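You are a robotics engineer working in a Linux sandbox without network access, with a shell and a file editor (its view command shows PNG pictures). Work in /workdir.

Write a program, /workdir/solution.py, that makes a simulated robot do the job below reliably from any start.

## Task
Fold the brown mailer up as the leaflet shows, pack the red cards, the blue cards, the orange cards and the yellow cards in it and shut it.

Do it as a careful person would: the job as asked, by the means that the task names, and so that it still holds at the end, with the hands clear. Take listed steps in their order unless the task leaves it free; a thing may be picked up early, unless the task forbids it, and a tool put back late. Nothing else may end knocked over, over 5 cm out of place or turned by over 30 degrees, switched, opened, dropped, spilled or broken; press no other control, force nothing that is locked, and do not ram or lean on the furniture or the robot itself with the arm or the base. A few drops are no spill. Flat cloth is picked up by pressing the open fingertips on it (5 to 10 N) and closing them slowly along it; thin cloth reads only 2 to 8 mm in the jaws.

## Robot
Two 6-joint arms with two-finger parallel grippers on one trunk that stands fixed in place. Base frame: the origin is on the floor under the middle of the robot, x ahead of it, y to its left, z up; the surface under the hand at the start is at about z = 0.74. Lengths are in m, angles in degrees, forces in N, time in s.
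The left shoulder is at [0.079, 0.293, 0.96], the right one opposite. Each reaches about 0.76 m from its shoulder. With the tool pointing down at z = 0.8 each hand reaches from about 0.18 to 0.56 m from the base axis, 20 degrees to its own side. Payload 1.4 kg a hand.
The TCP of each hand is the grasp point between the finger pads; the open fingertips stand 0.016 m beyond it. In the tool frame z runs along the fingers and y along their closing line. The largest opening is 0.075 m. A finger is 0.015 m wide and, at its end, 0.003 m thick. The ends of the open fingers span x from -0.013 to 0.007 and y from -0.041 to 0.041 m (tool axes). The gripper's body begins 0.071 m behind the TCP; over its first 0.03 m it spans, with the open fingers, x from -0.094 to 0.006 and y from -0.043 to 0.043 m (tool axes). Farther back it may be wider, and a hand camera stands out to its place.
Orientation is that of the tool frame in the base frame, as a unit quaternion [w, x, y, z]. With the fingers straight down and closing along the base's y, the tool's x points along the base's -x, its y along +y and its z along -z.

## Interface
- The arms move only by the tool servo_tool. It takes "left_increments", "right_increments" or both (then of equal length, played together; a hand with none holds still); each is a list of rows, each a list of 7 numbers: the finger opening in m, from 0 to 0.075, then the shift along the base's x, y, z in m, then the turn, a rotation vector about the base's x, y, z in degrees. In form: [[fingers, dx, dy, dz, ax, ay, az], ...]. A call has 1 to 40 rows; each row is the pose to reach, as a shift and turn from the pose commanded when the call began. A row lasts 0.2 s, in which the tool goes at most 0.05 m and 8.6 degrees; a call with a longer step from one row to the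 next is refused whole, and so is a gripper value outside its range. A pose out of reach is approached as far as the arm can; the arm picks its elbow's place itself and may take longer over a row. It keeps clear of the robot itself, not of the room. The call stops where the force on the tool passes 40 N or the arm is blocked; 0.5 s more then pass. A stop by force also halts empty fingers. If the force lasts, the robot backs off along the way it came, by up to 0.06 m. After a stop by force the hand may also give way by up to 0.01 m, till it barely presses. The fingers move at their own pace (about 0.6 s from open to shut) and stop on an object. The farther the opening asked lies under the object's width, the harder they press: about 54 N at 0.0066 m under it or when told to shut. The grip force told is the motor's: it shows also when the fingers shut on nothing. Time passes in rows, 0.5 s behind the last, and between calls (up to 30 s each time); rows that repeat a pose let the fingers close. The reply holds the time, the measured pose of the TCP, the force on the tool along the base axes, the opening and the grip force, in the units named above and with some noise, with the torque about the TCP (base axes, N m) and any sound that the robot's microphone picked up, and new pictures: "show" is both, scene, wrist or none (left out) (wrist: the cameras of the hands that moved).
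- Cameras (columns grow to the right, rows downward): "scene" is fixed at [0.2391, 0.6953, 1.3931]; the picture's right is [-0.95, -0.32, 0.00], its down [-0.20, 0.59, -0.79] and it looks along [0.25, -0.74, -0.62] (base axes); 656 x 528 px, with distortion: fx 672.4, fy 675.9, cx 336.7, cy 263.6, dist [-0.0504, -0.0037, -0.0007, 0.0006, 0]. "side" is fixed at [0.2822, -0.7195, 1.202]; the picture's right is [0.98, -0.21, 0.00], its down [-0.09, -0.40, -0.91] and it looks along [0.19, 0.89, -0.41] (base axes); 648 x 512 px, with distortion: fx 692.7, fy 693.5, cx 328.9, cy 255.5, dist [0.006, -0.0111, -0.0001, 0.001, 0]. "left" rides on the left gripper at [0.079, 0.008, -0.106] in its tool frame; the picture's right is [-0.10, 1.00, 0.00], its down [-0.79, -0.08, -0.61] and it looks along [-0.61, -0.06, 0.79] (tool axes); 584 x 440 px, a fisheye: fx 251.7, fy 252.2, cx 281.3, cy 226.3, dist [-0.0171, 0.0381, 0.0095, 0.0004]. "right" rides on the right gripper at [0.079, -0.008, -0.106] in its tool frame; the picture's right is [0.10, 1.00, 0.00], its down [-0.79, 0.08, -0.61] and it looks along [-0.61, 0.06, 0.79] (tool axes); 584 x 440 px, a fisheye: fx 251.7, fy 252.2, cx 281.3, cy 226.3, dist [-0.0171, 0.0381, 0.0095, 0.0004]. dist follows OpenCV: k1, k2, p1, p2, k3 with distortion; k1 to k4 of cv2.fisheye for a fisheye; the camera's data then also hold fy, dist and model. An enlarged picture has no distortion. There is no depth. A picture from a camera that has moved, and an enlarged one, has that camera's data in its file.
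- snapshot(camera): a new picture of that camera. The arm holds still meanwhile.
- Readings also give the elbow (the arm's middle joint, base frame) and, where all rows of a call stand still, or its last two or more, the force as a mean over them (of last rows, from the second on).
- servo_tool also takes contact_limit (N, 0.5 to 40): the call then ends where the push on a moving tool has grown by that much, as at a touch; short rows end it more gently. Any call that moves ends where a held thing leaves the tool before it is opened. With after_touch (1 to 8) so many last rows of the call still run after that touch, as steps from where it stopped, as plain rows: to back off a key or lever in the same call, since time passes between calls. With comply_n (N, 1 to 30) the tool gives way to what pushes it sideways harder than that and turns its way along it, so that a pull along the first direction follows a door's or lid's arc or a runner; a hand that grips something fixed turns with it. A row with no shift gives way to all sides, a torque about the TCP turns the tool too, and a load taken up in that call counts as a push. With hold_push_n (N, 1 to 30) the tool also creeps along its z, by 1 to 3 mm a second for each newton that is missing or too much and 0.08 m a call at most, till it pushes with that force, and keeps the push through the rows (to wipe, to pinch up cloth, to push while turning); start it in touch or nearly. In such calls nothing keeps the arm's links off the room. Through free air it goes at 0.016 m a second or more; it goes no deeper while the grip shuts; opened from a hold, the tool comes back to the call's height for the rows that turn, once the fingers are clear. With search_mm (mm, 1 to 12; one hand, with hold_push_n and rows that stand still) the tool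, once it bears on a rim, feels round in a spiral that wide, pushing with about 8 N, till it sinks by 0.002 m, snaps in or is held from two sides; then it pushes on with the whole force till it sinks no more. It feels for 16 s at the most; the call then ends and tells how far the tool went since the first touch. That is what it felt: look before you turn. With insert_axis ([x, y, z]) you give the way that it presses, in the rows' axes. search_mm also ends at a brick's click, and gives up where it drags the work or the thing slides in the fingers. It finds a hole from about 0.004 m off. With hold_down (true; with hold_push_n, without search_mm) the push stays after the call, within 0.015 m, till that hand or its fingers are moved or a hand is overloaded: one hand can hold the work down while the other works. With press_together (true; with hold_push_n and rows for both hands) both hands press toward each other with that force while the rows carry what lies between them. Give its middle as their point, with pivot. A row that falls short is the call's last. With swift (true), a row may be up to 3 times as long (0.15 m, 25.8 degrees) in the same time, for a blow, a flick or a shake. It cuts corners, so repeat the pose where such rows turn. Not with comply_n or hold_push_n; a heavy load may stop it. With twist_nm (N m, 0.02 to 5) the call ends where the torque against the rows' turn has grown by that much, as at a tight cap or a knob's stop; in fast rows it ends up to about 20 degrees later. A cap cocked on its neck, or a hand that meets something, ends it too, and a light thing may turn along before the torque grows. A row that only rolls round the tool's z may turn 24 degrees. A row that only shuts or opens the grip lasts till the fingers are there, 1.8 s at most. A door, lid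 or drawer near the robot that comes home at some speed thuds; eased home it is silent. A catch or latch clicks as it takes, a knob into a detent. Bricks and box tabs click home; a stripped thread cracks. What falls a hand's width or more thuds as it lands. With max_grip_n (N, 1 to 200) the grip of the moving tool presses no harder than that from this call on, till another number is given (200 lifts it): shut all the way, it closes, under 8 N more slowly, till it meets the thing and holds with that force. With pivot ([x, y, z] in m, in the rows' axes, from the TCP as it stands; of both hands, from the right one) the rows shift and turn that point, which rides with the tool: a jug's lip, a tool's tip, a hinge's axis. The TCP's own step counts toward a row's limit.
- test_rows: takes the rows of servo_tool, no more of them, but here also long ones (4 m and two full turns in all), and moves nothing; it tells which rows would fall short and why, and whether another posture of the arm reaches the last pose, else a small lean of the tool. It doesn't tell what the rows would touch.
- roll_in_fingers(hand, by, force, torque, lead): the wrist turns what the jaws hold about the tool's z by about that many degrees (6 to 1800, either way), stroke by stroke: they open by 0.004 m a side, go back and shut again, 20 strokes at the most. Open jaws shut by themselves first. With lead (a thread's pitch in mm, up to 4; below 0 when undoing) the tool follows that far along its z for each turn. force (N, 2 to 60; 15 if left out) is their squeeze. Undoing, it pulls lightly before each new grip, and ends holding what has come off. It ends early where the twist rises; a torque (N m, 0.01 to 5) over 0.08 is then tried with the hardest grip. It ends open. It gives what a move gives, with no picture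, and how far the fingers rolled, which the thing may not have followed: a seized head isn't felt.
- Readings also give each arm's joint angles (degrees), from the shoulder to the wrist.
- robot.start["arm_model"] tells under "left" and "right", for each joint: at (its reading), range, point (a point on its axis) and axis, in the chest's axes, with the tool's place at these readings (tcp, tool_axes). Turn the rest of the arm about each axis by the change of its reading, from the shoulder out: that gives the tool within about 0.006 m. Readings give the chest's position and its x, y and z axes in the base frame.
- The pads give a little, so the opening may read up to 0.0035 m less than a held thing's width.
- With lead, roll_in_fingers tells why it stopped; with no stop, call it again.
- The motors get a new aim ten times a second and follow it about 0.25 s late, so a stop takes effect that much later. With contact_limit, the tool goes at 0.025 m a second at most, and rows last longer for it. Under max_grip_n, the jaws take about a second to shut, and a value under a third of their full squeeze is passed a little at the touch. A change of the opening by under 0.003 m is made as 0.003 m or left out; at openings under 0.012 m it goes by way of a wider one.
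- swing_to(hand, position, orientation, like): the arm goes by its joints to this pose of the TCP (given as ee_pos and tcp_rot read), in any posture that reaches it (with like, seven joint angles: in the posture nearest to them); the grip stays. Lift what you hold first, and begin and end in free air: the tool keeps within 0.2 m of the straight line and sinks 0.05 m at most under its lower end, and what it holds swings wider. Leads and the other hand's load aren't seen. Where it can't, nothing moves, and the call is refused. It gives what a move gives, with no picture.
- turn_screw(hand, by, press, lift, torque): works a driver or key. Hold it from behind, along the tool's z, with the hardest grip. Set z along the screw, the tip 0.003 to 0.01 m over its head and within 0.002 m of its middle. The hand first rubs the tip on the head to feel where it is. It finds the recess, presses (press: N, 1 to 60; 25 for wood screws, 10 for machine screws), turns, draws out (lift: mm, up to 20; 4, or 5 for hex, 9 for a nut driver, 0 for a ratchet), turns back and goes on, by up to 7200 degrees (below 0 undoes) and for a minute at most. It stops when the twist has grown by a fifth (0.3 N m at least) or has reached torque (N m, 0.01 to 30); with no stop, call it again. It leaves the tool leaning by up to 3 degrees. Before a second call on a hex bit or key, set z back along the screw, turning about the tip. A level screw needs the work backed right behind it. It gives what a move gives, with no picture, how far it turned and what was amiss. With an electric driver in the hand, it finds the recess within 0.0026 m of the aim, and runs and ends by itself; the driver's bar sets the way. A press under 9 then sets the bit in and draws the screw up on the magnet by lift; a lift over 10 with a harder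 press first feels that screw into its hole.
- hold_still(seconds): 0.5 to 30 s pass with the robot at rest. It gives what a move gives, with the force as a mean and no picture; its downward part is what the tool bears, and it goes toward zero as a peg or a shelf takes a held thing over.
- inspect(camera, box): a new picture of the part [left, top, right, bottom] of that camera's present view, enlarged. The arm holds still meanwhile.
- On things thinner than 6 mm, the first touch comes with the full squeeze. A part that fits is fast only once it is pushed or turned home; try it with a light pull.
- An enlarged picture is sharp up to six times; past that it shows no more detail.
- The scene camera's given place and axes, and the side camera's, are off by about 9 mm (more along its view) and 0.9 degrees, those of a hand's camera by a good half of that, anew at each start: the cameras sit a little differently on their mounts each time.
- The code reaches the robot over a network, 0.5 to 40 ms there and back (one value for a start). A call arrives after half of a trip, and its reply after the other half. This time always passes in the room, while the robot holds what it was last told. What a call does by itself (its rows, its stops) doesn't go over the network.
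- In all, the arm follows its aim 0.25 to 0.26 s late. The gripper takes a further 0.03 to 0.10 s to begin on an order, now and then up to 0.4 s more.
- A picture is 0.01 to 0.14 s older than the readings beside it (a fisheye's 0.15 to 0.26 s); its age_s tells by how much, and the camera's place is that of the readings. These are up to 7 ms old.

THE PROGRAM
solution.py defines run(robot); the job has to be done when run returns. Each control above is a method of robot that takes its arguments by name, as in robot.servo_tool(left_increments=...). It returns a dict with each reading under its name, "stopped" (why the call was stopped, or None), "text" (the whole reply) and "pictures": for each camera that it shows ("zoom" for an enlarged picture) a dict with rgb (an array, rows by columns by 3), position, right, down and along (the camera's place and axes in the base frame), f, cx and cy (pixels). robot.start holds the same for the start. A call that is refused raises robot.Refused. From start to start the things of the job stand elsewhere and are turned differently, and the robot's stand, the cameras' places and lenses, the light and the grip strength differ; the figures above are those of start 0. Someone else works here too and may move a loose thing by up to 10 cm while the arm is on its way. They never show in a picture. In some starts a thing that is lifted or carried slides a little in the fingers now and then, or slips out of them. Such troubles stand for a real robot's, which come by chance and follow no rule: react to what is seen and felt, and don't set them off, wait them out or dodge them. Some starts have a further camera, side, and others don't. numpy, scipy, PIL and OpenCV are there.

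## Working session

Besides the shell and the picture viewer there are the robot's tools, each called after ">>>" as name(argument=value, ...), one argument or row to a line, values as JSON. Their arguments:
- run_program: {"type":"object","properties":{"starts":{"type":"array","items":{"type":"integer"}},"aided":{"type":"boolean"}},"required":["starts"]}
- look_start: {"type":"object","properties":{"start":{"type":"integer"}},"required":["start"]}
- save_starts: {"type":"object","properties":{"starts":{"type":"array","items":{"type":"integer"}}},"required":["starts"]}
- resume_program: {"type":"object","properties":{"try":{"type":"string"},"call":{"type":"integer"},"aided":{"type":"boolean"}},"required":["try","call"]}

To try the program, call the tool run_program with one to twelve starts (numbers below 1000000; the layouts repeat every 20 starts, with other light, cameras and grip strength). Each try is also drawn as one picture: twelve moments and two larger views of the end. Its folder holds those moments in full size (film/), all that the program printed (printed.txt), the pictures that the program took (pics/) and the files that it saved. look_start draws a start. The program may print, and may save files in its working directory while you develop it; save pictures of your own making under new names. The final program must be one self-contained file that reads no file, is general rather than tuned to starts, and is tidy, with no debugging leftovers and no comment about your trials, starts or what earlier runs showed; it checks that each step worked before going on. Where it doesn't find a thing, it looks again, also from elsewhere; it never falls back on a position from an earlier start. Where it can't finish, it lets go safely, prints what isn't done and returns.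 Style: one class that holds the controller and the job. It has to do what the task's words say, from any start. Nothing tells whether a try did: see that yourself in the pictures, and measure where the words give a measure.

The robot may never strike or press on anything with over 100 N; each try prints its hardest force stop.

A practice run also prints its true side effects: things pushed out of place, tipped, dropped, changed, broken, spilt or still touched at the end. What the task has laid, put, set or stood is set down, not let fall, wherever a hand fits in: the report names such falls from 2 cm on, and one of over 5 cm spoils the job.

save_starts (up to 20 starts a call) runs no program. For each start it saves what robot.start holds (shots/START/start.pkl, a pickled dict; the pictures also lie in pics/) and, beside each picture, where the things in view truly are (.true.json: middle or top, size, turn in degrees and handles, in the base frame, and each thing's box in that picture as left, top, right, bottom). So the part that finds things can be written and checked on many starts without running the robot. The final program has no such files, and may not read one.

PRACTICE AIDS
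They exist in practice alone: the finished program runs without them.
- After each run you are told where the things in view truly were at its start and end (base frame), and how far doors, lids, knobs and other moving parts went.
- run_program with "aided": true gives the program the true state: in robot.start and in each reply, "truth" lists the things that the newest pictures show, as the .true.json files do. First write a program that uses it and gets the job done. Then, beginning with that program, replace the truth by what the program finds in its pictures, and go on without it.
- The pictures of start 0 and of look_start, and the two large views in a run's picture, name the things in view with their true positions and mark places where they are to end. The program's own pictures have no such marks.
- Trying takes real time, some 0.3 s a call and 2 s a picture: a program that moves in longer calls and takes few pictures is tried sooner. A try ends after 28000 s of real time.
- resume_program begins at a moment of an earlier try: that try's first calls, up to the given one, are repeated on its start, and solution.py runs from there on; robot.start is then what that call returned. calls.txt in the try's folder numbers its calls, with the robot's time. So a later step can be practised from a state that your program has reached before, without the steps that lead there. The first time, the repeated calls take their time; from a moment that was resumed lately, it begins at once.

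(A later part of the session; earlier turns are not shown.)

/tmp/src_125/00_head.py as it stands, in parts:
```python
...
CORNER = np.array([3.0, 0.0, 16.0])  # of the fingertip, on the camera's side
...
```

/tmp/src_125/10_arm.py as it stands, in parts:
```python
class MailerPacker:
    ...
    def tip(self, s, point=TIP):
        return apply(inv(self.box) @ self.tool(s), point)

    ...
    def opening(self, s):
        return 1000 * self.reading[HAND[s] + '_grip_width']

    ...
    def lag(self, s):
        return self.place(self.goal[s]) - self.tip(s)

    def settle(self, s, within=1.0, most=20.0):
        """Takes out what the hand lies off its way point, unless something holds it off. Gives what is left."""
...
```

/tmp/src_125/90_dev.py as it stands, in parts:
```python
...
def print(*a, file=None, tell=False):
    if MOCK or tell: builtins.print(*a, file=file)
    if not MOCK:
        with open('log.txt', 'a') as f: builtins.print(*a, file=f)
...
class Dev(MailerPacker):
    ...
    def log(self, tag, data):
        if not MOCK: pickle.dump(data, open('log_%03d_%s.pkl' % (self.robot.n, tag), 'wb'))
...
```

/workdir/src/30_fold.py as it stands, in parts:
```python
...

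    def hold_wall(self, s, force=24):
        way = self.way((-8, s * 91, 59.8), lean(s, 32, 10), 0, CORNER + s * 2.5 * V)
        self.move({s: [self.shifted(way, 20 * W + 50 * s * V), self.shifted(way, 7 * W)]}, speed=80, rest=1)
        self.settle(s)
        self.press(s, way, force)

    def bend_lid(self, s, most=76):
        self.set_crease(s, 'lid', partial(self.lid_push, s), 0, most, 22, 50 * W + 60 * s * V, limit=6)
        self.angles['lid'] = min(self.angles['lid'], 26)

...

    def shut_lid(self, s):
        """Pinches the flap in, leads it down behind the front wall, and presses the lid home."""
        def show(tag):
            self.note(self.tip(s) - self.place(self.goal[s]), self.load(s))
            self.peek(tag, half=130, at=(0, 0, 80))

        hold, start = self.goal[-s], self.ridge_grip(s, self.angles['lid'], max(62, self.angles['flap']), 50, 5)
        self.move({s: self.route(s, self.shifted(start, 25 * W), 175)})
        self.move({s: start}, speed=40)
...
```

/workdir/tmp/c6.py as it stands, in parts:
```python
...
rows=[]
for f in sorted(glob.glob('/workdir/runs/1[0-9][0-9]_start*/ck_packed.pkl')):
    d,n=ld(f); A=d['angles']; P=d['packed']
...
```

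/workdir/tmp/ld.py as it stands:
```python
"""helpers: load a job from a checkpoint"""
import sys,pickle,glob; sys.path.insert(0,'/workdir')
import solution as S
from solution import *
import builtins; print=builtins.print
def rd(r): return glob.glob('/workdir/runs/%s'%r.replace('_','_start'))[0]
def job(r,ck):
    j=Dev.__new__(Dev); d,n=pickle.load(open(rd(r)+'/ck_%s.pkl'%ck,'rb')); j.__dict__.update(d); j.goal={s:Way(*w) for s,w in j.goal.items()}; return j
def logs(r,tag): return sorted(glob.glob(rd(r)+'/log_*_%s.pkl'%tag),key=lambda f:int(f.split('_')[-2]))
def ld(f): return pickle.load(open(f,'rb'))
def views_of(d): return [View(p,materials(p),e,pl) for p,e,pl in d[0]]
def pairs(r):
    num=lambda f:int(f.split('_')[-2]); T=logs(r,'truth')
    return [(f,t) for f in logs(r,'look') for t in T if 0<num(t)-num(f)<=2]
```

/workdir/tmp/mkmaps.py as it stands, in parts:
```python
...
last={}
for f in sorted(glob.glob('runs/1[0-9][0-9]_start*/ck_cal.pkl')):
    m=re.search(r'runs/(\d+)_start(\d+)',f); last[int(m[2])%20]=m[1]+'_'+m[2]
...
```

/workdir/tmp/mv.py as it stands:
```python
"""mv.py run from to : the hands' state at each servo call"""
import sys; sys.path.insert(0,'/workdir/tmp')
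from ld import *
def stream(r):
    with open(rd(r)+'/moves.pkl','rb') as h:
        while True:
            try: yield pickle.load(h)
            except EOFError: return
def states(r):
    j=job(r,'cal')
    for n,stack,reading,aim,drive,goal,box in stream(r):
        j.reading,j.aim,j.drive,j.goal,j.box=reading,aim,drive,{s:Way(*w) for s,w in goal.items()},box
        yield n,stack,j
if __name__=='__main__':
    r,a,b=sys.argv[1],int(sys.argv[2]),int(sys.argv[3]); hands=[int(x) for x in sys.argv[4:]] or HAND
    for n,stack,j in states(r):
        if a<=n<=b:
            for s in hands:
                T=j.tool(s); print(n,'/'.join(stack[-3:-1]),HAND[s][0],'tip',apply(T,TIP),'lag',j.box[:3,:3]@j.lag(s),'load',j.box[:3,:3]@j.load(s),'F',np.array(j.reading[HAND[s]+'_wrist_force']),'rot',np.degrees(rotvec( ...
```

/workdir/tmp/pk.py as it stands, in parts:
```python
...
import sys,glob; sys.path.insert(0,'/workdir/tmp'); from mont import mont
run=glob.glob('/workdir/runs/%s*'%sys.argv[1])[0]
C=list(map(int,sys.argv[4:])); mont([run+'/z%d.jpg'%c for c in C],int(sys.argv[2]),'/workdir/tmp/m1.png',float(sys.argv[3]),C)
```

```bash
cd /workdir && cat > tmp/hw.py <<'EOF'
import sys; sys.path.insert(0,'tmp')
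from mv import *
import os
for a in sys.argv[1:]:
  for d in sorted(glob.glob('runs/%s*'%(a.replace('_','_start') if '_' in a else a+'_start'))):
    r=os.path.basename(d).replace('start',''); out=[]; last=None
    if not os.path.exists(d+'/ck_packed.pkl') or not os.path.exists(d+'/ck_cal.pkl'): continue
    rows={}
    for n,stack,j in states(r):
        k=[x for x in ('hold_wall','bend_lid','shut_lid') if x in stack]
        if k and j.goal[1].push[2]<-10:
            if k[0]=='hold_wall' and 'shut_lid' in rows: break
            rows.setdefault(k[0],[]).append(np.r_[j.tip(1,CORNER+2.5*V)-(-8,91,59.8)])
    print(r,rows['hold_wall'][-1],'| bend',np.min(rows['bend_lid'],0),np.max(rows['bend_lid'],0),'| shut',np.min(rows['shut_lid'],0),np.max(rows['shut_lid'],0))
EOF
python3 tmp/hw.py 126 124
```

```text
126_320 [-1.9  1.9 -4.8] | bend [ 0.3  0.7 -4.8] [ 0.5  0.9 -4.8] | shut [-12.2  -2.1  -6.8] [-0.7  1.8 -4.8]
126_322 [-4.3  4.2 -8. ] | bend [-5.8  2.4 -8. ] [-5.6  2.6 -7.9] | shut [-9.8 -0.9 -8.1] [-5.8  2.7 -6.6]
126_327 [-4.9  2.2 -5.2] | bend [-3.6 -1.4 -5.2] [-3.5 -1.3 -5.1] | shut [-5.4 -1.3 -5.3] [-3.4  0.6 -4.7]
126_328 [-2.3 -0.3 -5. ] | bend [-2.8 -0.9 -4.8] [-2.7 -0.6 -4.8] | shut [-4.7 -2.4 -6. ] [-1.7 -0.8 -4.6]
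126_329 [-2.5  3.2 -5.5] | bend [-3.4  1.3 -5.6] [-3.2  1.3 -5.5] | shut [-9.8 -0.3 -6.6] [-6.7  1.6 -5. ]
126_331 [-2.4  2.3 -7. ] | bend [-1.   0.8 -7. ] [-0.9  1.  -7. ] | shut [-3.7 -0.2 -8.1] [-0.8  1.4 -6.5]
126_335 [-2.3  0.5 -3.8] | bend [-2.2 -1.1 -4. ] [-2.  -1.  -3.8] | shut [-2.5 -1.2 -4.5] [ 0.4 -0.4 -3.1]
126_336 [ -6.    2.9 -11.3] | bend [ -9.4  -6.9 -12.9] [ -9.2  -6.8 -12.6] | shut [-10.1  -7.8 -14.4] [ -5.6  -6.9 -12.7]
126_337 [-0.9  1.7 -4.4] | bend [-1.4  0.5 -4.5] [-1.3  0.7 -4.5] | shut [-2.8  0.1 -5.5] [ 0.3  1.2 -4. ]
126_338 [-2.8  5.1 -8.7] | bend [-4.9  3.5 -8.6] [-4.7  3.6 -8.6] | shut [ -8.4  -4.2 -12.6] [-1.   3.7  0.6]
124_260 [-2.3  3.  -5.9] | bend [-2.1  2.2 -5.8] [-2.1  2.2 -5.8] | shut [-4.2  0.6 -7.1] [-1.5  2.4 -5.5]
124_262 [-3.3  4.4 -8.1] | bend [-4.3  2.3 -8. ] [-4.1  2.6 -8. ] | shut [-5.3  1.3 -8.7] [-1.4  2.8 -6.9]
124_263 [-4.1  2.6 -8.7] | bend [-4.2  1.8 -8.6] [-4.1  1.9 -8.5] | shut [-9.2 -0.7 -9.4] [-4.8  2.3 -7.4]
124_266 [-1.3  2.2 -4.4] | bend [-0.5  1.3 -4.5] [-0.4  1.4 -4.5] | shut [-4.7 -0.2 -5.7] [-1.7  1.3 -4.2]
124_267 [-6.   3.2 -5.5] | bend [-4.3  1.2 -5.5] [-4.2  1.4 -5.3] | shut [-6.9 -0.1 -5.6] [-3.4  1.6 -4.4]
124_268 [-3.8  2.6 -5.1] | bend [-4.8  1.3 -4.9] [-4.6  1.5 -4.8] | shut [-5.8  1.2 -5.5] [-2.7  2.3 -4. ]
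124_269 [-1.8  3.2 -5. ] | bend [-1.9  2.1 -5.2] [-1.7  2.3 -5.1] | shut [-8.   1.3 -6.6] [-3.9  3.  -4.8]
124_270 [-1.4  3.5 -5. ] | bend [-2.4  1.8 -5. ] [-2.3  1.9 -5. ] | shut [-4.1  0.8 -6.1] [-0.9  2.  -4.6]
124_273 [-1.4  4.6 -5.7] | bend [-2.8  1.9 -5.7] [-2.8  2.  -5.6] | shut [-3.2  0.2 -6.7] [-0.6  1.7 -5.3]
124_275 [-1.6  4.4 -3.5] | bend [-0.7  1.9 -3.5] [-0.5  2.1 -3.4] | shut [-4.3  1.1 -4.6] [-1.3  2.1 -3.3]
124_276 [-5.9  3.9 -7.4] | bend [-6.2  1.1 -7.6] [-6.1  1.4 -7.5] | shut [-9.5 -0.4 -7.8] [-4.9  2.  -6. ]
124_278 [-4.9  4.4 -8.6] | bend [-4.3  1.  -8.7] [-4.2  1.1 -8.6] | shut [-6.6 -1.9 -8.9] [-2.7  1.5 -7.4]
```

```bash
cd /workdir && cat > tmp/hw2.py <<'EOF'
import sys; sys.path.insert(0,'tmp')
from mv import *
for n,stack,j in states(sys.argv[1]):
    if int(sys.argv[2])<=n<=int(sys.argv[3]):
        R=j.box[:3,:3].T
        print(n,stack[-2][:9],'L',j.tip(1,CORNER+2.5*V)-(-8,91,59.8),'push',R@j.goal[1].push,'| R',j.tip(-1).round(),'lag',j.lag(-1),'F',R@j.reading['right_wrist_force'],'%.0f'%j.opening(-1))
EOF
python3 tmp/hw2.py 126_338 748 772
```

```text
748 shut_lid L [-4.9  3.7 -8.6] push [  0.   0. -24.] | R [-12.   6. 178.] lag [ 0.6 -0.3 -2.2] F [-0.1  0.4  1.5] 49
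749 lead_lid L [-5.1  3.  -8.5] push [ -0.1  -0.  -24. ] | R [-32.   4. 135.] lag [ 1.9  0.9 -1.8] F [2.2 1.7 1.7] 47
750 lead_lid L [-5.3  2.1 -8.5] push [ -0.5  -0.  -24. ] | R [-33.   2. 120.] lag [3.5 3.6 0.8] F [-0.7  0.2  1.4] 44
751 lead_lid L [-6.1  1.6 -8.4] push [ -1.  -0. -24.] | R [-32.  -0. 107.] lag [2.3 5.6 4. ] F [0.2 1.5 1.7] 43
752 lead_lid L [-6.7  1.4 -8.5] push [ -1.3  -0.  -24. ] | R [-31.  -1. 108.] lag [1.8 5.8 3.7] F [-0.8  1.6  1.5] 43
753 lead_lid L [-7.   1.1 -8.7] push [ -1.5  -0.  -24. ] | R [-30.  -1. 109.] lag [1.1 6.1 2.5] F [-3.2 -0.6  1.4] 43
754 lead_lid L [-7.   1.1 -8.6] push [ -1.8  -0.  -24. ] | R [-30.  -1. 100.] lag [1.9 6.2 3.8] F [-2.4 -0.5  2.9] 42
755 lead_lid L [-7.2  1.2 -8.7] push [ -2.1  -0.  -24. ] | R [-29.  -1.  99.] lag [1.7 6.1 4.7] F [-3.3 -1.7  1.9] 43
756 lead_lid L [-7.2  0.7 -8.5] push [ -2.3   0.  -24. ] | R [-28.  -1. 101.] lag [0.3 6.1 3. ] F [-3.9 -0.8 -0.1] 43
757 lead_lid L [-7.3  0.8 -8.5] push [ -2.5  -0.  -24. ] | R [-30.  -1.  93.] lag [-1.6  6.3  2.3] F [-1.9 -0.4  2.3] 42
758 lead_lid L [-7.3  0.8 -8.5] push [ -2.4  -0.  -24. ] | R [-30.  -1.  88.] lag [-3.1  6.3 -0.2] F [-2.8 -0.   4. ] 42
759 lead_lid L [-1.  -4.2  0.6] push [ -2.6  -0.  -24. ] | R [-34.   1.  83.] lag [-3.   4.8 -1.6] F [-1.6 -0.6  0.5] 42
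760 lead_lid L [ -8.4   0.4 -12.6] push [ -2.6  -0.  -24. ] | R [-36.  -1.  74.] lag [-1.6  6.2  8. ] F [-3.9  0.3  1.7] 42
761 lead_lid L [-6.2  0.8 -9.3] push [ -1.6  -0.  -24. ] | R [-36.   0.  77.] lag [-1.4  5.3  5. ] F [-2.9 -1.9 -1.4] 42
762 lead_lid L [-5.2  0.8 -9.1] push [ -0.9  -0.  -24. ] | R [-37.   2.  82.] lag [-0.2  3.1 -0.2] F [-2.2 -4.3  0.1] 42
763 lead_lid L [-5.7  0.7 -9.2] push [ -1.2  -0.  -24. ] | R [-37.   3.  79.] lag [-3.4  2.5 -2.4] F [-4.8 -5.5  3.3] 42
764 lead_lid L [-5.7  0.7 -9. ] push [ -1.2  -0.  -24. ] | R [-38.   2.  75.] lag [-2.1  3.1  2.1] F [-2.3  2.5  3.2] 42
765 lead_lid L [-5.1  1.1 -9.1] push [ -0.8  -0.  -24. ] | R [-37.   2.  73.] lag [-4.5  2.8  1.9] F [-1.2 -1.2  1.1] 45
766 lead_lid L [-4.7  1.4 -9. ] push [ -0.  -0. -24.] | R [-40.   5.  74.] lag [-1.4  0.7  1. ] F [ 0.1 -0.9 -0.4] 45
767 shut_lid L [-4.7  1.4 -9. ] push [  0.   0. -24.] | R [-47.   3.  71.] lag [-4.4  1.8  3.7] F [0.4 0.1 3.7] 61
768 shut_lid L [-4.7  1.3 -8.9] push [  0.   0. -24.] | R [-45.   3.  73.] lag [-7.2  2.4 -9.1] F [-2.1 -3.4 10.3] 60
769 shut_lid L [-4.5  1.4 -9. ] push [  0.   0. -24.] | R [-46.   2.  72.] lag [-6.6  3.2 -7.6] F [-2.5 -2.9 16.1] 60
770 shut_lid L [-4.5  1.4 -9. ] push [  0.   0. -24.] | R [-46.   1.  70.] lag [-6.3  3.8 -6.1] F [-2.2 -2.9 21.3] 60
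771 shut L [-4.5  1.4 -9. ] push [  0.   0. -24.] | R [-48.   1.  62.] lag [-4.6  4.5  2.6] F [-1.4 -0.1 15.6] 60
772 shut_lid L [-4.7  1.2 -8.9] push [  0.   0. -24.] | R [ -34. -186.  141.] lag [1.3 1.2 3.4] F [-2.1 -1.6 -1.2] 60
```

```bash
cd /workdir && diff /tmp/src_122/30_fold.py src/30_fold.py | grep '^[<>]' | cut -c1-170; python3 - <<'EOF'
import glob,re
v=[]
for d in sorted(glob.glob('runs/1[0-9][0-9]_start*/log.txt')):
    t=open(d).read()
    v+=[int(m) for m in re.findall(r"^  B lid [0-9].*\n(?:settle.*\n)*#\d+ look .* lid (-?\d+) \{lid\}",t,re.M)]
print(sorted(v))
EOF
```

```text
<         self.move({s: [way, self.shifted(way, push=-16 * W)]}, speed=60)
>         self.move({s: [way, self.shifted(way, push=-2 * W)]}, speed=20)
>         self.move({s: self.shifted(way, push=-16 * W)}, speed=60)
<         self.move({s: [at(0, 75), at(0, 75, force)]}, speed=50, rest=1)
>         self.move({s: [at(0, 75), at(0, 75, 2)]}, speed=20)
>         self.move({s: at(0, 75, force)}, speed=50, rest=1)
<             back = {s: way._replace(pose=way.pose @ pose(np.eye(3), -35 * W)) for s, way in loose.items()}
>             back = {s: drawn_back(way, 35) for s, way in loose.items()}
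>     def built(self):
>         """The sides whose walls are latched."""
>         return [s for s in HAND if ('outer', s) in self.locked]
> 
<         built = [s for s in HAND if ('outer', s) in self.locked]
< 
<             if built:
<                 self.carry_box(built[0], self.station)
>             if self.built():
>                 self.carry_box(self.built()[0], self.station)
<             if len(built) < 2:
>             if len(self.built()) < 2:
<             self.insist(lambda: ('outer', s) in self.locked, lambda _: self.build_side(s), 'a side wall does not latch')
>             self.insist(lambda: s in self.built(), lambda _: self.build_side(s), 'a side wall does not latch')
<             if self.shift_pack(colour, taken, handy) or self.evict(taken | approach, [colour]):
>             if any(self.move_pack(colour, taken, rise, handy) or self.evict(taken | approach, rise, colour)
>                    for rise in (LOW, HIGH)):
[-15, 22, 24, 24, 24, 24, 25, 25, 25, 25, 26, 26, 26, 26, 26, 26, 26, 26, 26, 26, 26, 26, 26, 26, 26, 26, 26, 26, 27, 27, 27, 27, 27, 27, 27, 27, 27, 28, 28, 28, 28, 28, 28, 28, 28, 28, 28, 28, 29, 29, 29, 29, 30, 30, 30, 30, 30, 30, 30, 31, 31, 31, 31, 31, 31, 32, 32, 33, 33, 34, 34, 35, 35]
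```

```bash
cd /workdir && wc -l src/* && cat src/00_head* src/08_class* src/10_arm*
```

```text
   184 src/00_head.py
   285 src/05_vision.py
     8 src/08_class.py
   218 src/10_arm.py
   158 src/20_look.py
   335 src/25_pack.py
   664 src/30_fold.py
   162 src/90_dev.py
     1 src/cfg.json
    10 src/x1.txt
  2025 total
"""Folds a roll-end mailer, packs four packs of cards in it and shuts it.

Lengths are in mm and angles in degrees, except joint angles (radians). The mailer's frame has its
origin in the middle of the base panel, u toward the lid, v to the left and w up.
"""
import re
from collections import namedtuple
from contextlib import suppress
from functools import partial
from itertools import islice, product

import cv2
import numpy as np
from scipy.optimize import least_squares, minimize
from scipy.spatial.transform import Rotation

LEFT, RIGHT = 1, -1
HAND = {LEFT: 'left', RIGHT: 'right'}
JOINTS = [0, 1, 3, 4, 5, 6]
U, V, W = np.eye(3)

SERVO_GIVE = np.radians([0.72, 0.72, 0.72, 5.3, 5.3, 5.3])  # per N m
DRIVE_GIVE = np.radians([0.0, 0.04, 0.14, 0.5, 0.5, 0.5])  # per N m, unseen by the encoders
JOINT_LAG = np.radians([0.12, 0.3, 0.25, 0.2, 0.23, 0.14])  # from friction
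BACKLASH = np.radians([0.12, 0, 0, 0, 0, 0])
LINK_WEIGHT = 9.81 * np.array([0.2, 1.47, 0.98, 0.47, 0.40, 0.75])
TIP = np.array([-3.0, 0.0, 16.0])
CORNER = np.array([3.0, 0.0, 16.0])  # of the fingertip, on the camera's side
# Balls that hold the gripper's body and its camera: x, y, z in the tool's frame, and the radius.
BULK = np.array([(90, 0, -118, 18), (45, 0, -125, 8), (-44, 0, -105, 28), (-44, 0, -135, 28), (-88, 0, -66, 10),
                 (-3, 38, -85, 10), (-3, -38, -85, 10), (-78, 35, -88, 10), (-78, -35, -88, 10)], float)
JOINT_MARGIN = np.radians([6, 6, 20, 6, 6, 6])
HALF = 1.5  # half the card's thickness
COLOURS = 'red', 'blue', 'orange', 'yellow'
PACK = np.array([34, 22.5, 9])  # half of a pack's size
STANCES = (0, 0, 0), (90, 0, 0), (0, 90, 0), (0, 55, 0), (0, -55, 0)  # of a pack: flat, on edge, on end, leaning
LOW, HIGH = 26, 74  # how high a pack is carried: over other packs, and over walls
TILTS = 22, 30, 10, 37, 0, -12, 26, 16  # of the hand along a pack that it takes
# How a hand may lean to draw a pack along: a fingertip that leans by more than 43 degrees slips.
DRAG_TILTS = ((0, 38, 0), (0, 38, 20), (0, 25, 0), (25, 25, 0), (0, 25, 70), (-33, 20, 90), (33, 20, 0), (0, 38, 45),
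              (0, 41, 10), (-38, 0, 90), (-38, 0, 110), (38, 0, -45), (-41, 0, 105), (41, 0, -75), (35, 22, -40),
              (-40, -8, 120))
# Each pack's place in the box, u and side, and how the hand rolls there to lean away from the nearer wall.
QUARTERS = dict(zip(COLOURS, [(30, LEFT, -16), (30, RIGHT, -16), (-26, LEFT, 11), (-26, RIGHT, 11)]))
PACKING_TILTS = 22, 28, 16  # of the hand, that keep it clear of the box's side walls
REACHES = 16, 12, 8, 6, 4, 3, 2, 2  # pixels searched for an edge, round by round
OUTLINE = 0.55  # the evidence of an edge that shows only as card against table
TABLE = 740.0
CELL = 4.0
GRID = np.stack(np.meshgrid(np.arange(80, 880, CELL), np.arange(-520, 520, CELL), TABLE, indexing='ij'), -1)[:, :, 0]
WORKTOP = GRID[50:140, 50:190]
GREEN = -0.04, 0.11, 100  # how red, how yellow and how bright the table top is

# Where a hand looks at the flat blank from: x, y, height, and how it leans out, ahead and swings.
LOOKOUTS = [(360, 230, 130, 40, 10, 0), (400, 160, 110, 0, -25, -55), (290, 0, 130, -15, -15, -55),
            (290, -30, 160, 0, 42, 0), (290, 150, 160, -25, 42, 0), (360, 160, 110, 55, 42, 30),
            (330, 80, 110, 0, -25, 115), (480, 80, 160, -15, 5, 115), (380, 120, 140, 0, 20, 80),
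            (440, 230, 110, -25, 42, 60), (440, 270, 170, 0, 15, 0), (300, 290, 170, 0, 5, 0)]

View = namedtuple('View', 'picture maps eye play')
Way = namedtuple('Way', 'pose grip push at', defaults=[np.zeros(3), TIP])
Fit = namedtuple('Fit', 'score box angles')
Shift = namedtuple('Shift', 'colour hand held tilt spot ways')
Panel = namedtuple('Panel', 'parent axis point outline')


def sin(a):
    return np.sin(np.radians(a))


def cos(a):
    return np.cos(np.radians(a))


def unit(v):
    return np.asarray(v, float) / np.linalg.norm(v)


def rot(v):
    return cv2.Rodrigues(np.asarray(v, float))[0]


def turn(axis, angle):
    return rot(np.asarray(axis) * np.radians(angle))


def rotvec(R):
    return Rotation.from_matrix(R).as_rotvec()


def pose(R, p):
    T = np.eye(4)
    T[:3, :3], T[:3, 3] = R, p
    return T


def inv(T):
    return pose(T[:3, :3].T, -T[:3, :3].T @ T[:3, 3])


def hinge(axis, point, radians):
    R = rot(np.asarray(axis) * radians)
    return pose(R, point - R @ point)


def apply(T, P):
    return np.asarray(P, float) @ T[:3, :3].T + T[:3, 3]


def blend(A, B, t):
    R = rot(t * rotvec(B[:3, :3] @ A[:3, :3].T)) @ A[:3, :3]
    return pose(R, A[:3, 3] + t * (B[:3, 3] - A[:3, 3]))


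def lean(side, out=0.0, ahead=0.0, swing=0.0):
    """Fingers down and camera toward the robot; the wrist then leans `out` to its side, the fingers
    point `ahead`, and the camera swings outward about the upright."""
    return turn(W, -side * swing) @ turn(U, -side * out) @ turn(V, 180 - ahead)


def drawn_back(way, by):
    """The way point moved back along the fingers."""
    return way._replace(pose=way.pose @ pose(np.eye(3), -by * W))


def inside(outline, P):
    x, y = P[:, 0, None], P[:, 1, None]
    a, b = outline, np.roll(outline, -1, 0)
    cross = (b[:, 0] - a[:, 0]) * (y - a[:, 1]) / (b[:, 1] - a[:, 1] + 1e-12) + a[:, 0]
    return (((a[:, 1] > y) != (b[:, 1] > y)) & (x < cross)).sum(1) % 2 == 1


def finger_points(grip, which=(1, -1)):
    """Points on the fingers' faces, in the tool's frame."""
    h = np.r_[np.arange(0, 40, 1.0), np.arange(40, 79, 3.0)][:, None]
    back = np.interp(h, [0, 48, 60, 66], [-9, -50, -72, -92])
    x = back + (3.5 - back) * np.linspace(0, 1, 7)
    thick = np.interp(h, [0, 26, 65], [2.5, 7, 23])
    faces = [np.broadcast_arrays(x, k * (grip / 2 + t), TIP[2] - h) for k in which for t in (0, thick)]
    return np.concatenate([np.stack(f, -1).reshape(-1, 3) for f in faces])


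def blank_panels():
    panels = {}

    def add(name, parent, axis, point, outline):
        panels[name] = Panel(parent, axis, np.array(point, float), np.array(outline, float))

    def mirror(points):
        return [(u, -v) for u, v in points][::-1]

    notch = [(-121.7 + 11 * cos(a), 11 * sin(a)) for a in np.linspace(90, -90, 7)]
    corner = [(278 + 20 * cos(a), 57 + 20 * sin(a)) for a in np.linspace(0, 90, 5)] + [(246.6, 77)]
    ear = [(67.3, 90), (120, 90), (117, 126), (104, 148.7), (71, 148.7), (67.3, 145)]
    half = [(61.2, 158.1), (58.5, 213.2), (46, 213.2), (43.5, 216.6), (24, 216.6), (21.5, 213.2)]
    wing = [(124, 82), (240, 82), (224, 130), (177, 130), (160, 122.3), (143, 111), (131, 98)]
    add('base', None, V, (0, 0, 0), [(-64, -93.3), (64, -93.3), (64, 93.3), (-64, 93.3)])
    add('front', 'base', V, (-64, 0, 0), [(-64, -90), (-64, 90), (-121.7, 90)] + notch + [(-121.7, -90)])
    add('back', 'base', -V, (64, 0, 0), [(64, -90), (122.3, -90), (122.3, 90), (64, 90)])
    add('lid', 'back', -V, (122.3, 0, 0), [(122.3, -82), (246.6, -82), (246.6, 82), (122.3, 82)])
    add('flap', 'lid', -V, (246.6, 0, 0), mirror(corner) + corner)
    for s in HAND:
        for name, parent, v, outline in (
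                ('back ear', 'back', 90, ear),
                ('front ear', 'front', 90, [(-u, v) for u, v in ear][::-1]),
                ('outer', 'base', 93.3, [(-65.5, 93.3), (65.5, 93.3), (65.5, 151.3), (-65.5, 151.3)]),
                ('top', ('outer', s), 151.3, [(-61.5, 151.3), (61.5, 151.3), (61.2, 158.1), (-61.2, 158.1)]),
                ('inner', ('top', s), 158.1, half + [(-u, v) for u, v in half][::-1]),
                ('wing', 'lid', 82, wing)):
            add((name, s), parent, s * U, (0, s * v, 0), outline if s > 0 else mirror(outline))
    return panels


PANELS = blank_panels()


def panel_poses(angles):
    """Where each panel's flat coordinates lie in the mailer's frame, for these crease angles."""
    poses = {None: np.eye(4)}
    for name, p in PANELS.items():
        poses[name] = poses[p.parent] @ hinge(p.axis, p.point, np.radians(angles.get(name, 0)))
    return poses


class Setback(Exception):
    """A step did not work and trying again did not help."""


class Stopped(Setback):
    """A move ended before its last way point."""


class MailerPacker:
    def __init__(self, robot):
        self.robot = robot
        self.reading = robot.start
        self.arm = {s: self.load_arm(s) for s in HAND}
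        self.mount = {s: inv(self.read_pose(s)) @ camera_pose(self.reading['pictures'][HAND[s]]) for s in HAND}
        self.trim = {s: np.zeros(12) for s in HAND}
        self.stand = np.eye(4)
        self.aim = {s: self.read_pose(s) for s in HAND}
        self.goal = {s: Way(self.tool(s), 1000 * self.reading[HAND[s] + '_grip_width'], np.zeros(3)) for s in HAND}
        self.drive = {s: (self.joints(s), np.zeros(6)) for s in HAND}
        self.box = np.eye(4)
        self.angles = {}
        self.last_fit = Fit(0.7, self.box, {})
        self.locked = {}
        self.packs = {}
        self.packed = {}
        self.drags = []
        self.heard = []
        self.scene = self.table = self.ground = self.edge = None
        self.near = self.borne = self.inland = self.far = self.station = None

    # ---- Kinematics ----

    def load_arm(self, s):
        start = self.robot.start
        model = start['arm_model'][HAND[s]]
        chest = pose(np.array(start['chest axes']).T, 1000 * np.array(start['chest position']))
        axes = Rotation.from_matrix(np.array(model['tool_axes']).T).as_matrix()
        return dict(at=np.radians(model['at'])[JOINTS], range=np.radians(model['range'])[JOINTS],
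                    point=apply(chest, 1000 * np.array(model['point'])[JOINTS]),
                    axis=np.array([unit(model['axis'][i]) for i in JOINTS]) @ chest[:3, :3].T,
                    tool=chest @ pose(axes, 1000 * np.array(model['tcp'])))

    def chain(self, s, q):
        """The tool's pose, and a point on and the axis of each joint."""
        arm, T, points, axes = self.arm[s], np.eye(4), [], []
        for point, axis, angle in zip(arm['point'], arm['axis'], q - arm['at']):
            points.append(T[:3, :3] @ point + T[:3, 3])
            axes.append(T[:3, :3] @ axis)
            T = T @ hinge(axis, point, angle)
        return T @ arm['tool'], np.array(points), np.array(axes)

    def solve(self, s, target, q):
        """The joint angles near q that put the tool at the target, and whether they do."""
        q = np.array(q, float)
        for _ in range(50):
            T, points, axes = self.chain(s, q)
            error = np.r_[(target[:3, 3] - T[:3, 3]) / 1000, rotvec(target[:3, :3] @ T[:3, :3].T)]
            if np.abs(error).max() < 2e-5:
                break
            J = np.vstack([np.cross(axes, T[:3, 3] - points).T / 1000, axes.T])
            step = np.linalg.solve(J.T @ J + 1e-5 * np.eye(6), J.T @ error)
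            q += step * min(1, 0.4 / np.abs(step).max())
        return q, np.abs(error).max() < 1e-3

    def weight_torque(self, s, q):
        T, P, axes = self.chain(s, q)
        centres = np.array([P[1], *(P[1:5] + P[2:6]) / 2, apply(T, [-35, 0, -100])])
        arms = np.array([LINK_WEIGHT[i:] @ (centres[i:] - P[i]) for i in range(6)]) / 1000
        return axes[:, 1] * arms[:, 0] - axes[:, 0] * arms[:, 1]

    def slack(self, s, q):
        """How far the joints truly lie from their readings."""
        return np.radians(self.trim[s][:6]) + DRIVE_GIVE * self.weight_torque(s, q)

    def read_pose(self, s):
        w, x, y, z = self.reading[HAND[s] + '_tcp_rot']
        return pose(Rotation.from_quat([x, y, z, w]).as_matrix(), 1000 * np.array(self.reading[HAND[s] + '_ee_pos']))

    def joints(self, s):
        return self.solve(s, self.read_pose(s), np.radians(self.reading[HAND[s] + '_joint angles'])[JOINTS])[0]

    def tool(self, s):
        q = self.joints(s)
        return self.stand @ self.chain(s, q + self.slack(s, q))[0]

    def tip(self, s, point=TIP):
        return apply(inv(self.box) @ self.tool(s), point)

    def load(self, s):
        """The force with which the fingertips push, from how far the joints trail their aims."""
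        q = self.joints(s)
        T, points, axes = self.chain(s, q)
        levers = np.cross(axes, apply(T, TIP) - points) / 1000
        weights = 1 / np.array([3, 3, 3, 1, 1, 1])
        torque = (self.solve(s, self.aim[s], q)[0] - self.drive[s][1] - q) / SERVO_GIVE
        return self.box[:3, :3].T @ np.linalg.lstsq(levers * weights[:, None], torque * weights, rcond=None)[0]

    def opening(self, s):
        return 1000 * self.reading[HAND[s] + '_grip_width']

    # ---- Motion ----

    def way(self, place, R, grip=0.0, point=TIP, push=(0, 0, 0)):
        """The tool's `point` at a place in the mailer's frame, pushing with a force in N."""
        return Way(self.box @ pose(R, place - R @ point), grip, self.box[:3, :3] @ push)

    def shifted(self, way, shift=(0, 0, 0), grip=None, push=(0, 0, 0)):
        R = self.box[:3, :3]
        return Way(pose(way.pose[:3, :3], way.pose[:3, 3] + R @ shift), way.grip if grip is None else grip, R @ push, way.at)

    def command(self, s, way, q):
        """The pose to ask for so that the soft arm reaches the way point and pushes as it says."""
        q, _ = self.solve(s, inv(self.stand) @ way.pose, q)
        T, points, axes = self.chain(s, q)
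        torque = np.cross(axes, apply(T, way.at) - points) @ way.push / 1000
        wanted = q - self.slack(s, q) + (SERVO_GIVE + DRIVE_GIVE) * torque
        last, lead = self.drive[s]
        self.drive[s] = wanted, np.clip(lead + 2 * (wanted - last), -JOINT_LAG, JOINT_LAG)
        return self.chain(s, sum(self.drive[s]))[0], q

    def move(self, paths, speed=120.0, rest=0, **options):
        """Runs the hands' way points side by side at a speed in mm/s."""
        paths = {s: [self.goal[s]] + (p if isinstance(p, list) else [p]) for s, p in paths.items()}
        rows = {s: [] for s in paths}
        q = {s: self.joints(s) for s in paths}
        for i in range(1, max(map(len, paths.values()))):
            legs = {s: (p[min(i - 1, len(p) - 1)], p[min(i, len(p) - 1)]) for s, p in paths.items()}
            count = max(self.row_count(a, b, speed) for a, b in legs.values())
            for s, (a, b) in legs.items():
                for t in np.arange(1, count + 1) / count:
                    way = Way(blend(a.pose, b.pose, t), *(x + t * (y - x) for x, y in zip(a[1:], b[1:])))
                    aim, q[s] = self.command(s, way, q[s])
                    rows[s].append((aim, way.grip))
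        for s in paths:
            rows[s] += rows[s][-1:] * rest
            self.goal[s] = paths[s][-1]
        self.play(rows, options)

    def lag(self, s):
        return self.place(self.goal[s]) - self.tip(s)

    def settle(self, s, within=1.0, most=20.0):
        """Takes out what the hand lies off its way point, unless something holds it off. Gives what is left."""
        for _ in range(4):
            before, asked = self.lag(s), self.aim[s]
            if not within < np.linalg.norm(before) < most:
                break
            self.drive[s] = self.joints(s), self.drive[s][1]
            self.aim[s] = reached = self.chain(s, sum(self.drive[s]))[0]
            self.move({s: self.goal[s]}, rest=1)
            self.note('settle', np.linalg.norm(before), np.linalg.norm(self.lag(s))) if np.linalg.norm(before) > 2 else 0
            within *= 1.25
            if np.linalg.norm(before) > 4 and abs(self.lag(s) @ before / (before @ before) - 1) < 0.1:
                self.aim[s] = asked @ inv(reached) @ self.aim[s]
                break
        return np.linalg.norm(self.lag(s))

    def catch_up(self, *hands):
        """Pulls harder for as long as hands that draw something along trail their way points."""
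        for _ in range(5):
            lags = {s: self.box[:3, :3] @ self.lag(s) * (1, 1, 0) for s in hands}
            if max(map(np.linalg.norm, lags.values())) < 4:
                break
            pushes = {s: self.goal[s].push + 0.14 * np.clip(lags[s], -15, 15) for s in hands}
            self.move({s: self.goal[s]._replace(push=pushes[s]) for s in hands}, speed=30, rest=1)

    @staticmethod
    def row_count(a, b, speed):
        shift = np.linalg.norm(b.pose[:3, 3] - a.pose[:3, 3]) + 2 * np.linalg.norm(b.push - a.push)
        angle = np.degrees(np.linalg.norm(rotvec(b.pose[:3, :3] @ a.pose[:3, :3].T)))
        return max(1, int(np.ceil(max(5 * shift / speed, angle / min(7, speed / 8), 1.5 * abs(b.grip - a.grip) / speed))))

    def play(self, rows, options):
        """Sends the rows. Where a call ends early for a slip or for a row just out of reach, goes on from there."""
        early, breaks = None, 0
        while any(rows.values()):
            rows = self.limit_steps(rows, 8 if early and early['slip'] else 45)
            increments = {HAND[s] + '_increments': [self.increment(s, *row) for row in path[:40]] for s, path in rows.items()}
            self.reading = self.robot.servo_tool(**increments, **options)
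            text, stopped, count = self.reading['text'], self.reading['stopped'], max(map(len, rows.values()))
            self.heard += re.findall('click', text)
            early = re.search(r'row (?P<row>\d+).*((?P<slip>left the tool)|short by (?P<short>[\d.]+))', text)
            done, breaks = int(early['row']) if early else min(40, count), breaks + bool(early)
            short = 1000 * float(early['short'] or 0) if early else 0
            if stopped:
                rows = {s: rows.get(s, [(self.aim[s], self.goal[s].grip)] * count) for s in HAND}
            for s, path in rows.items():
                aim = self.approached(s, path[:done], short) if HAND[s] + ' hand out of reach' in text else path[done - 1][0]
                self.aim[s] = self.read_pose(s) if stopped else aim
            if (breaks > 8 or short > 25) if early else stopped:
                self.goal.update({s: Way(self.tool(s), self.goal[s].grip) for s in rows})
                raise Stopped(stopped or 'a pose is out of reach')
            rows = {s: path[max(0, done - bool(stopped)):] for s, path in rows.items()}

    def approached(self, s, rows, short):
        """The arm's aim where the last row fell short: a hand that pushes on something still aims beyond where it is."""
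        before, asked = ([self.aim[s]] + [T for T, _ in rows])[-2:]
        if np.linalg.norm((asked - self.read_pose(s))[:3, 3]) < short + 15:
            return self.read_pose(s)
        return blend(asked, before, short / max(short, np.linalg.norm((asked - before)[:3, 3]), 1))

    def increment(self, s, aim, grip):
        shift, angles = aim[:3, 3] - self.aim[s][:3, 3], rotvec(aim[:3, :3] @ self.aim[s][:3, :3].T)
        return np.r_[np.clip(grip, 0, 75) / 1000, shift / 1000, np.degrees(angles)].tolist()

    def limit_steps(self, rows, longest):
        """Splits the rows that are longer than the robot takes, and the first into steps of that length."""
        last, split = {s: self.aim[s] for s in rows}, {s: [] for s in rows}
        for row in zip(*rows.values()):
            steps = [inv(last[s]) @ T for s, (T, _) in zip(rows, row)]
            count = int(max(max(np.linalg.norm(D[:3, 3]) / longest, np.linalg.norm(rotvec(D[:3, :3])) / 0.14) for D in steps)) + 1
            for s, (T, grip) in zip(rows, row):
                split[s] += [(blend(last[s], T, (i + 1) / count), grip) for i in range(count)]
                last[s] = T
            longest = 45
        return split

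    def against(self, angles, panel, spot, R, grip=0.0, finger=(1, -1), gap=0.0):
        """The way point with the fingertip behind a spot of a panel's outer face, as deep as lets the
        finger just touch the panel."""
        T = panel_poses(angles)[panel]
        point = TIP + V * np.mean(finger) * grip / 2
        points = (finger_points(grip, finger) - point) @ R.T @ T[:3, :3] + [*spot, 0]
        depth = points[inside(PANELS[panel].outline, points), 2].max(initial=0)
        return self.way(apply(T, [*spot, -HALF - depth - gap]), R, grip, point)
```

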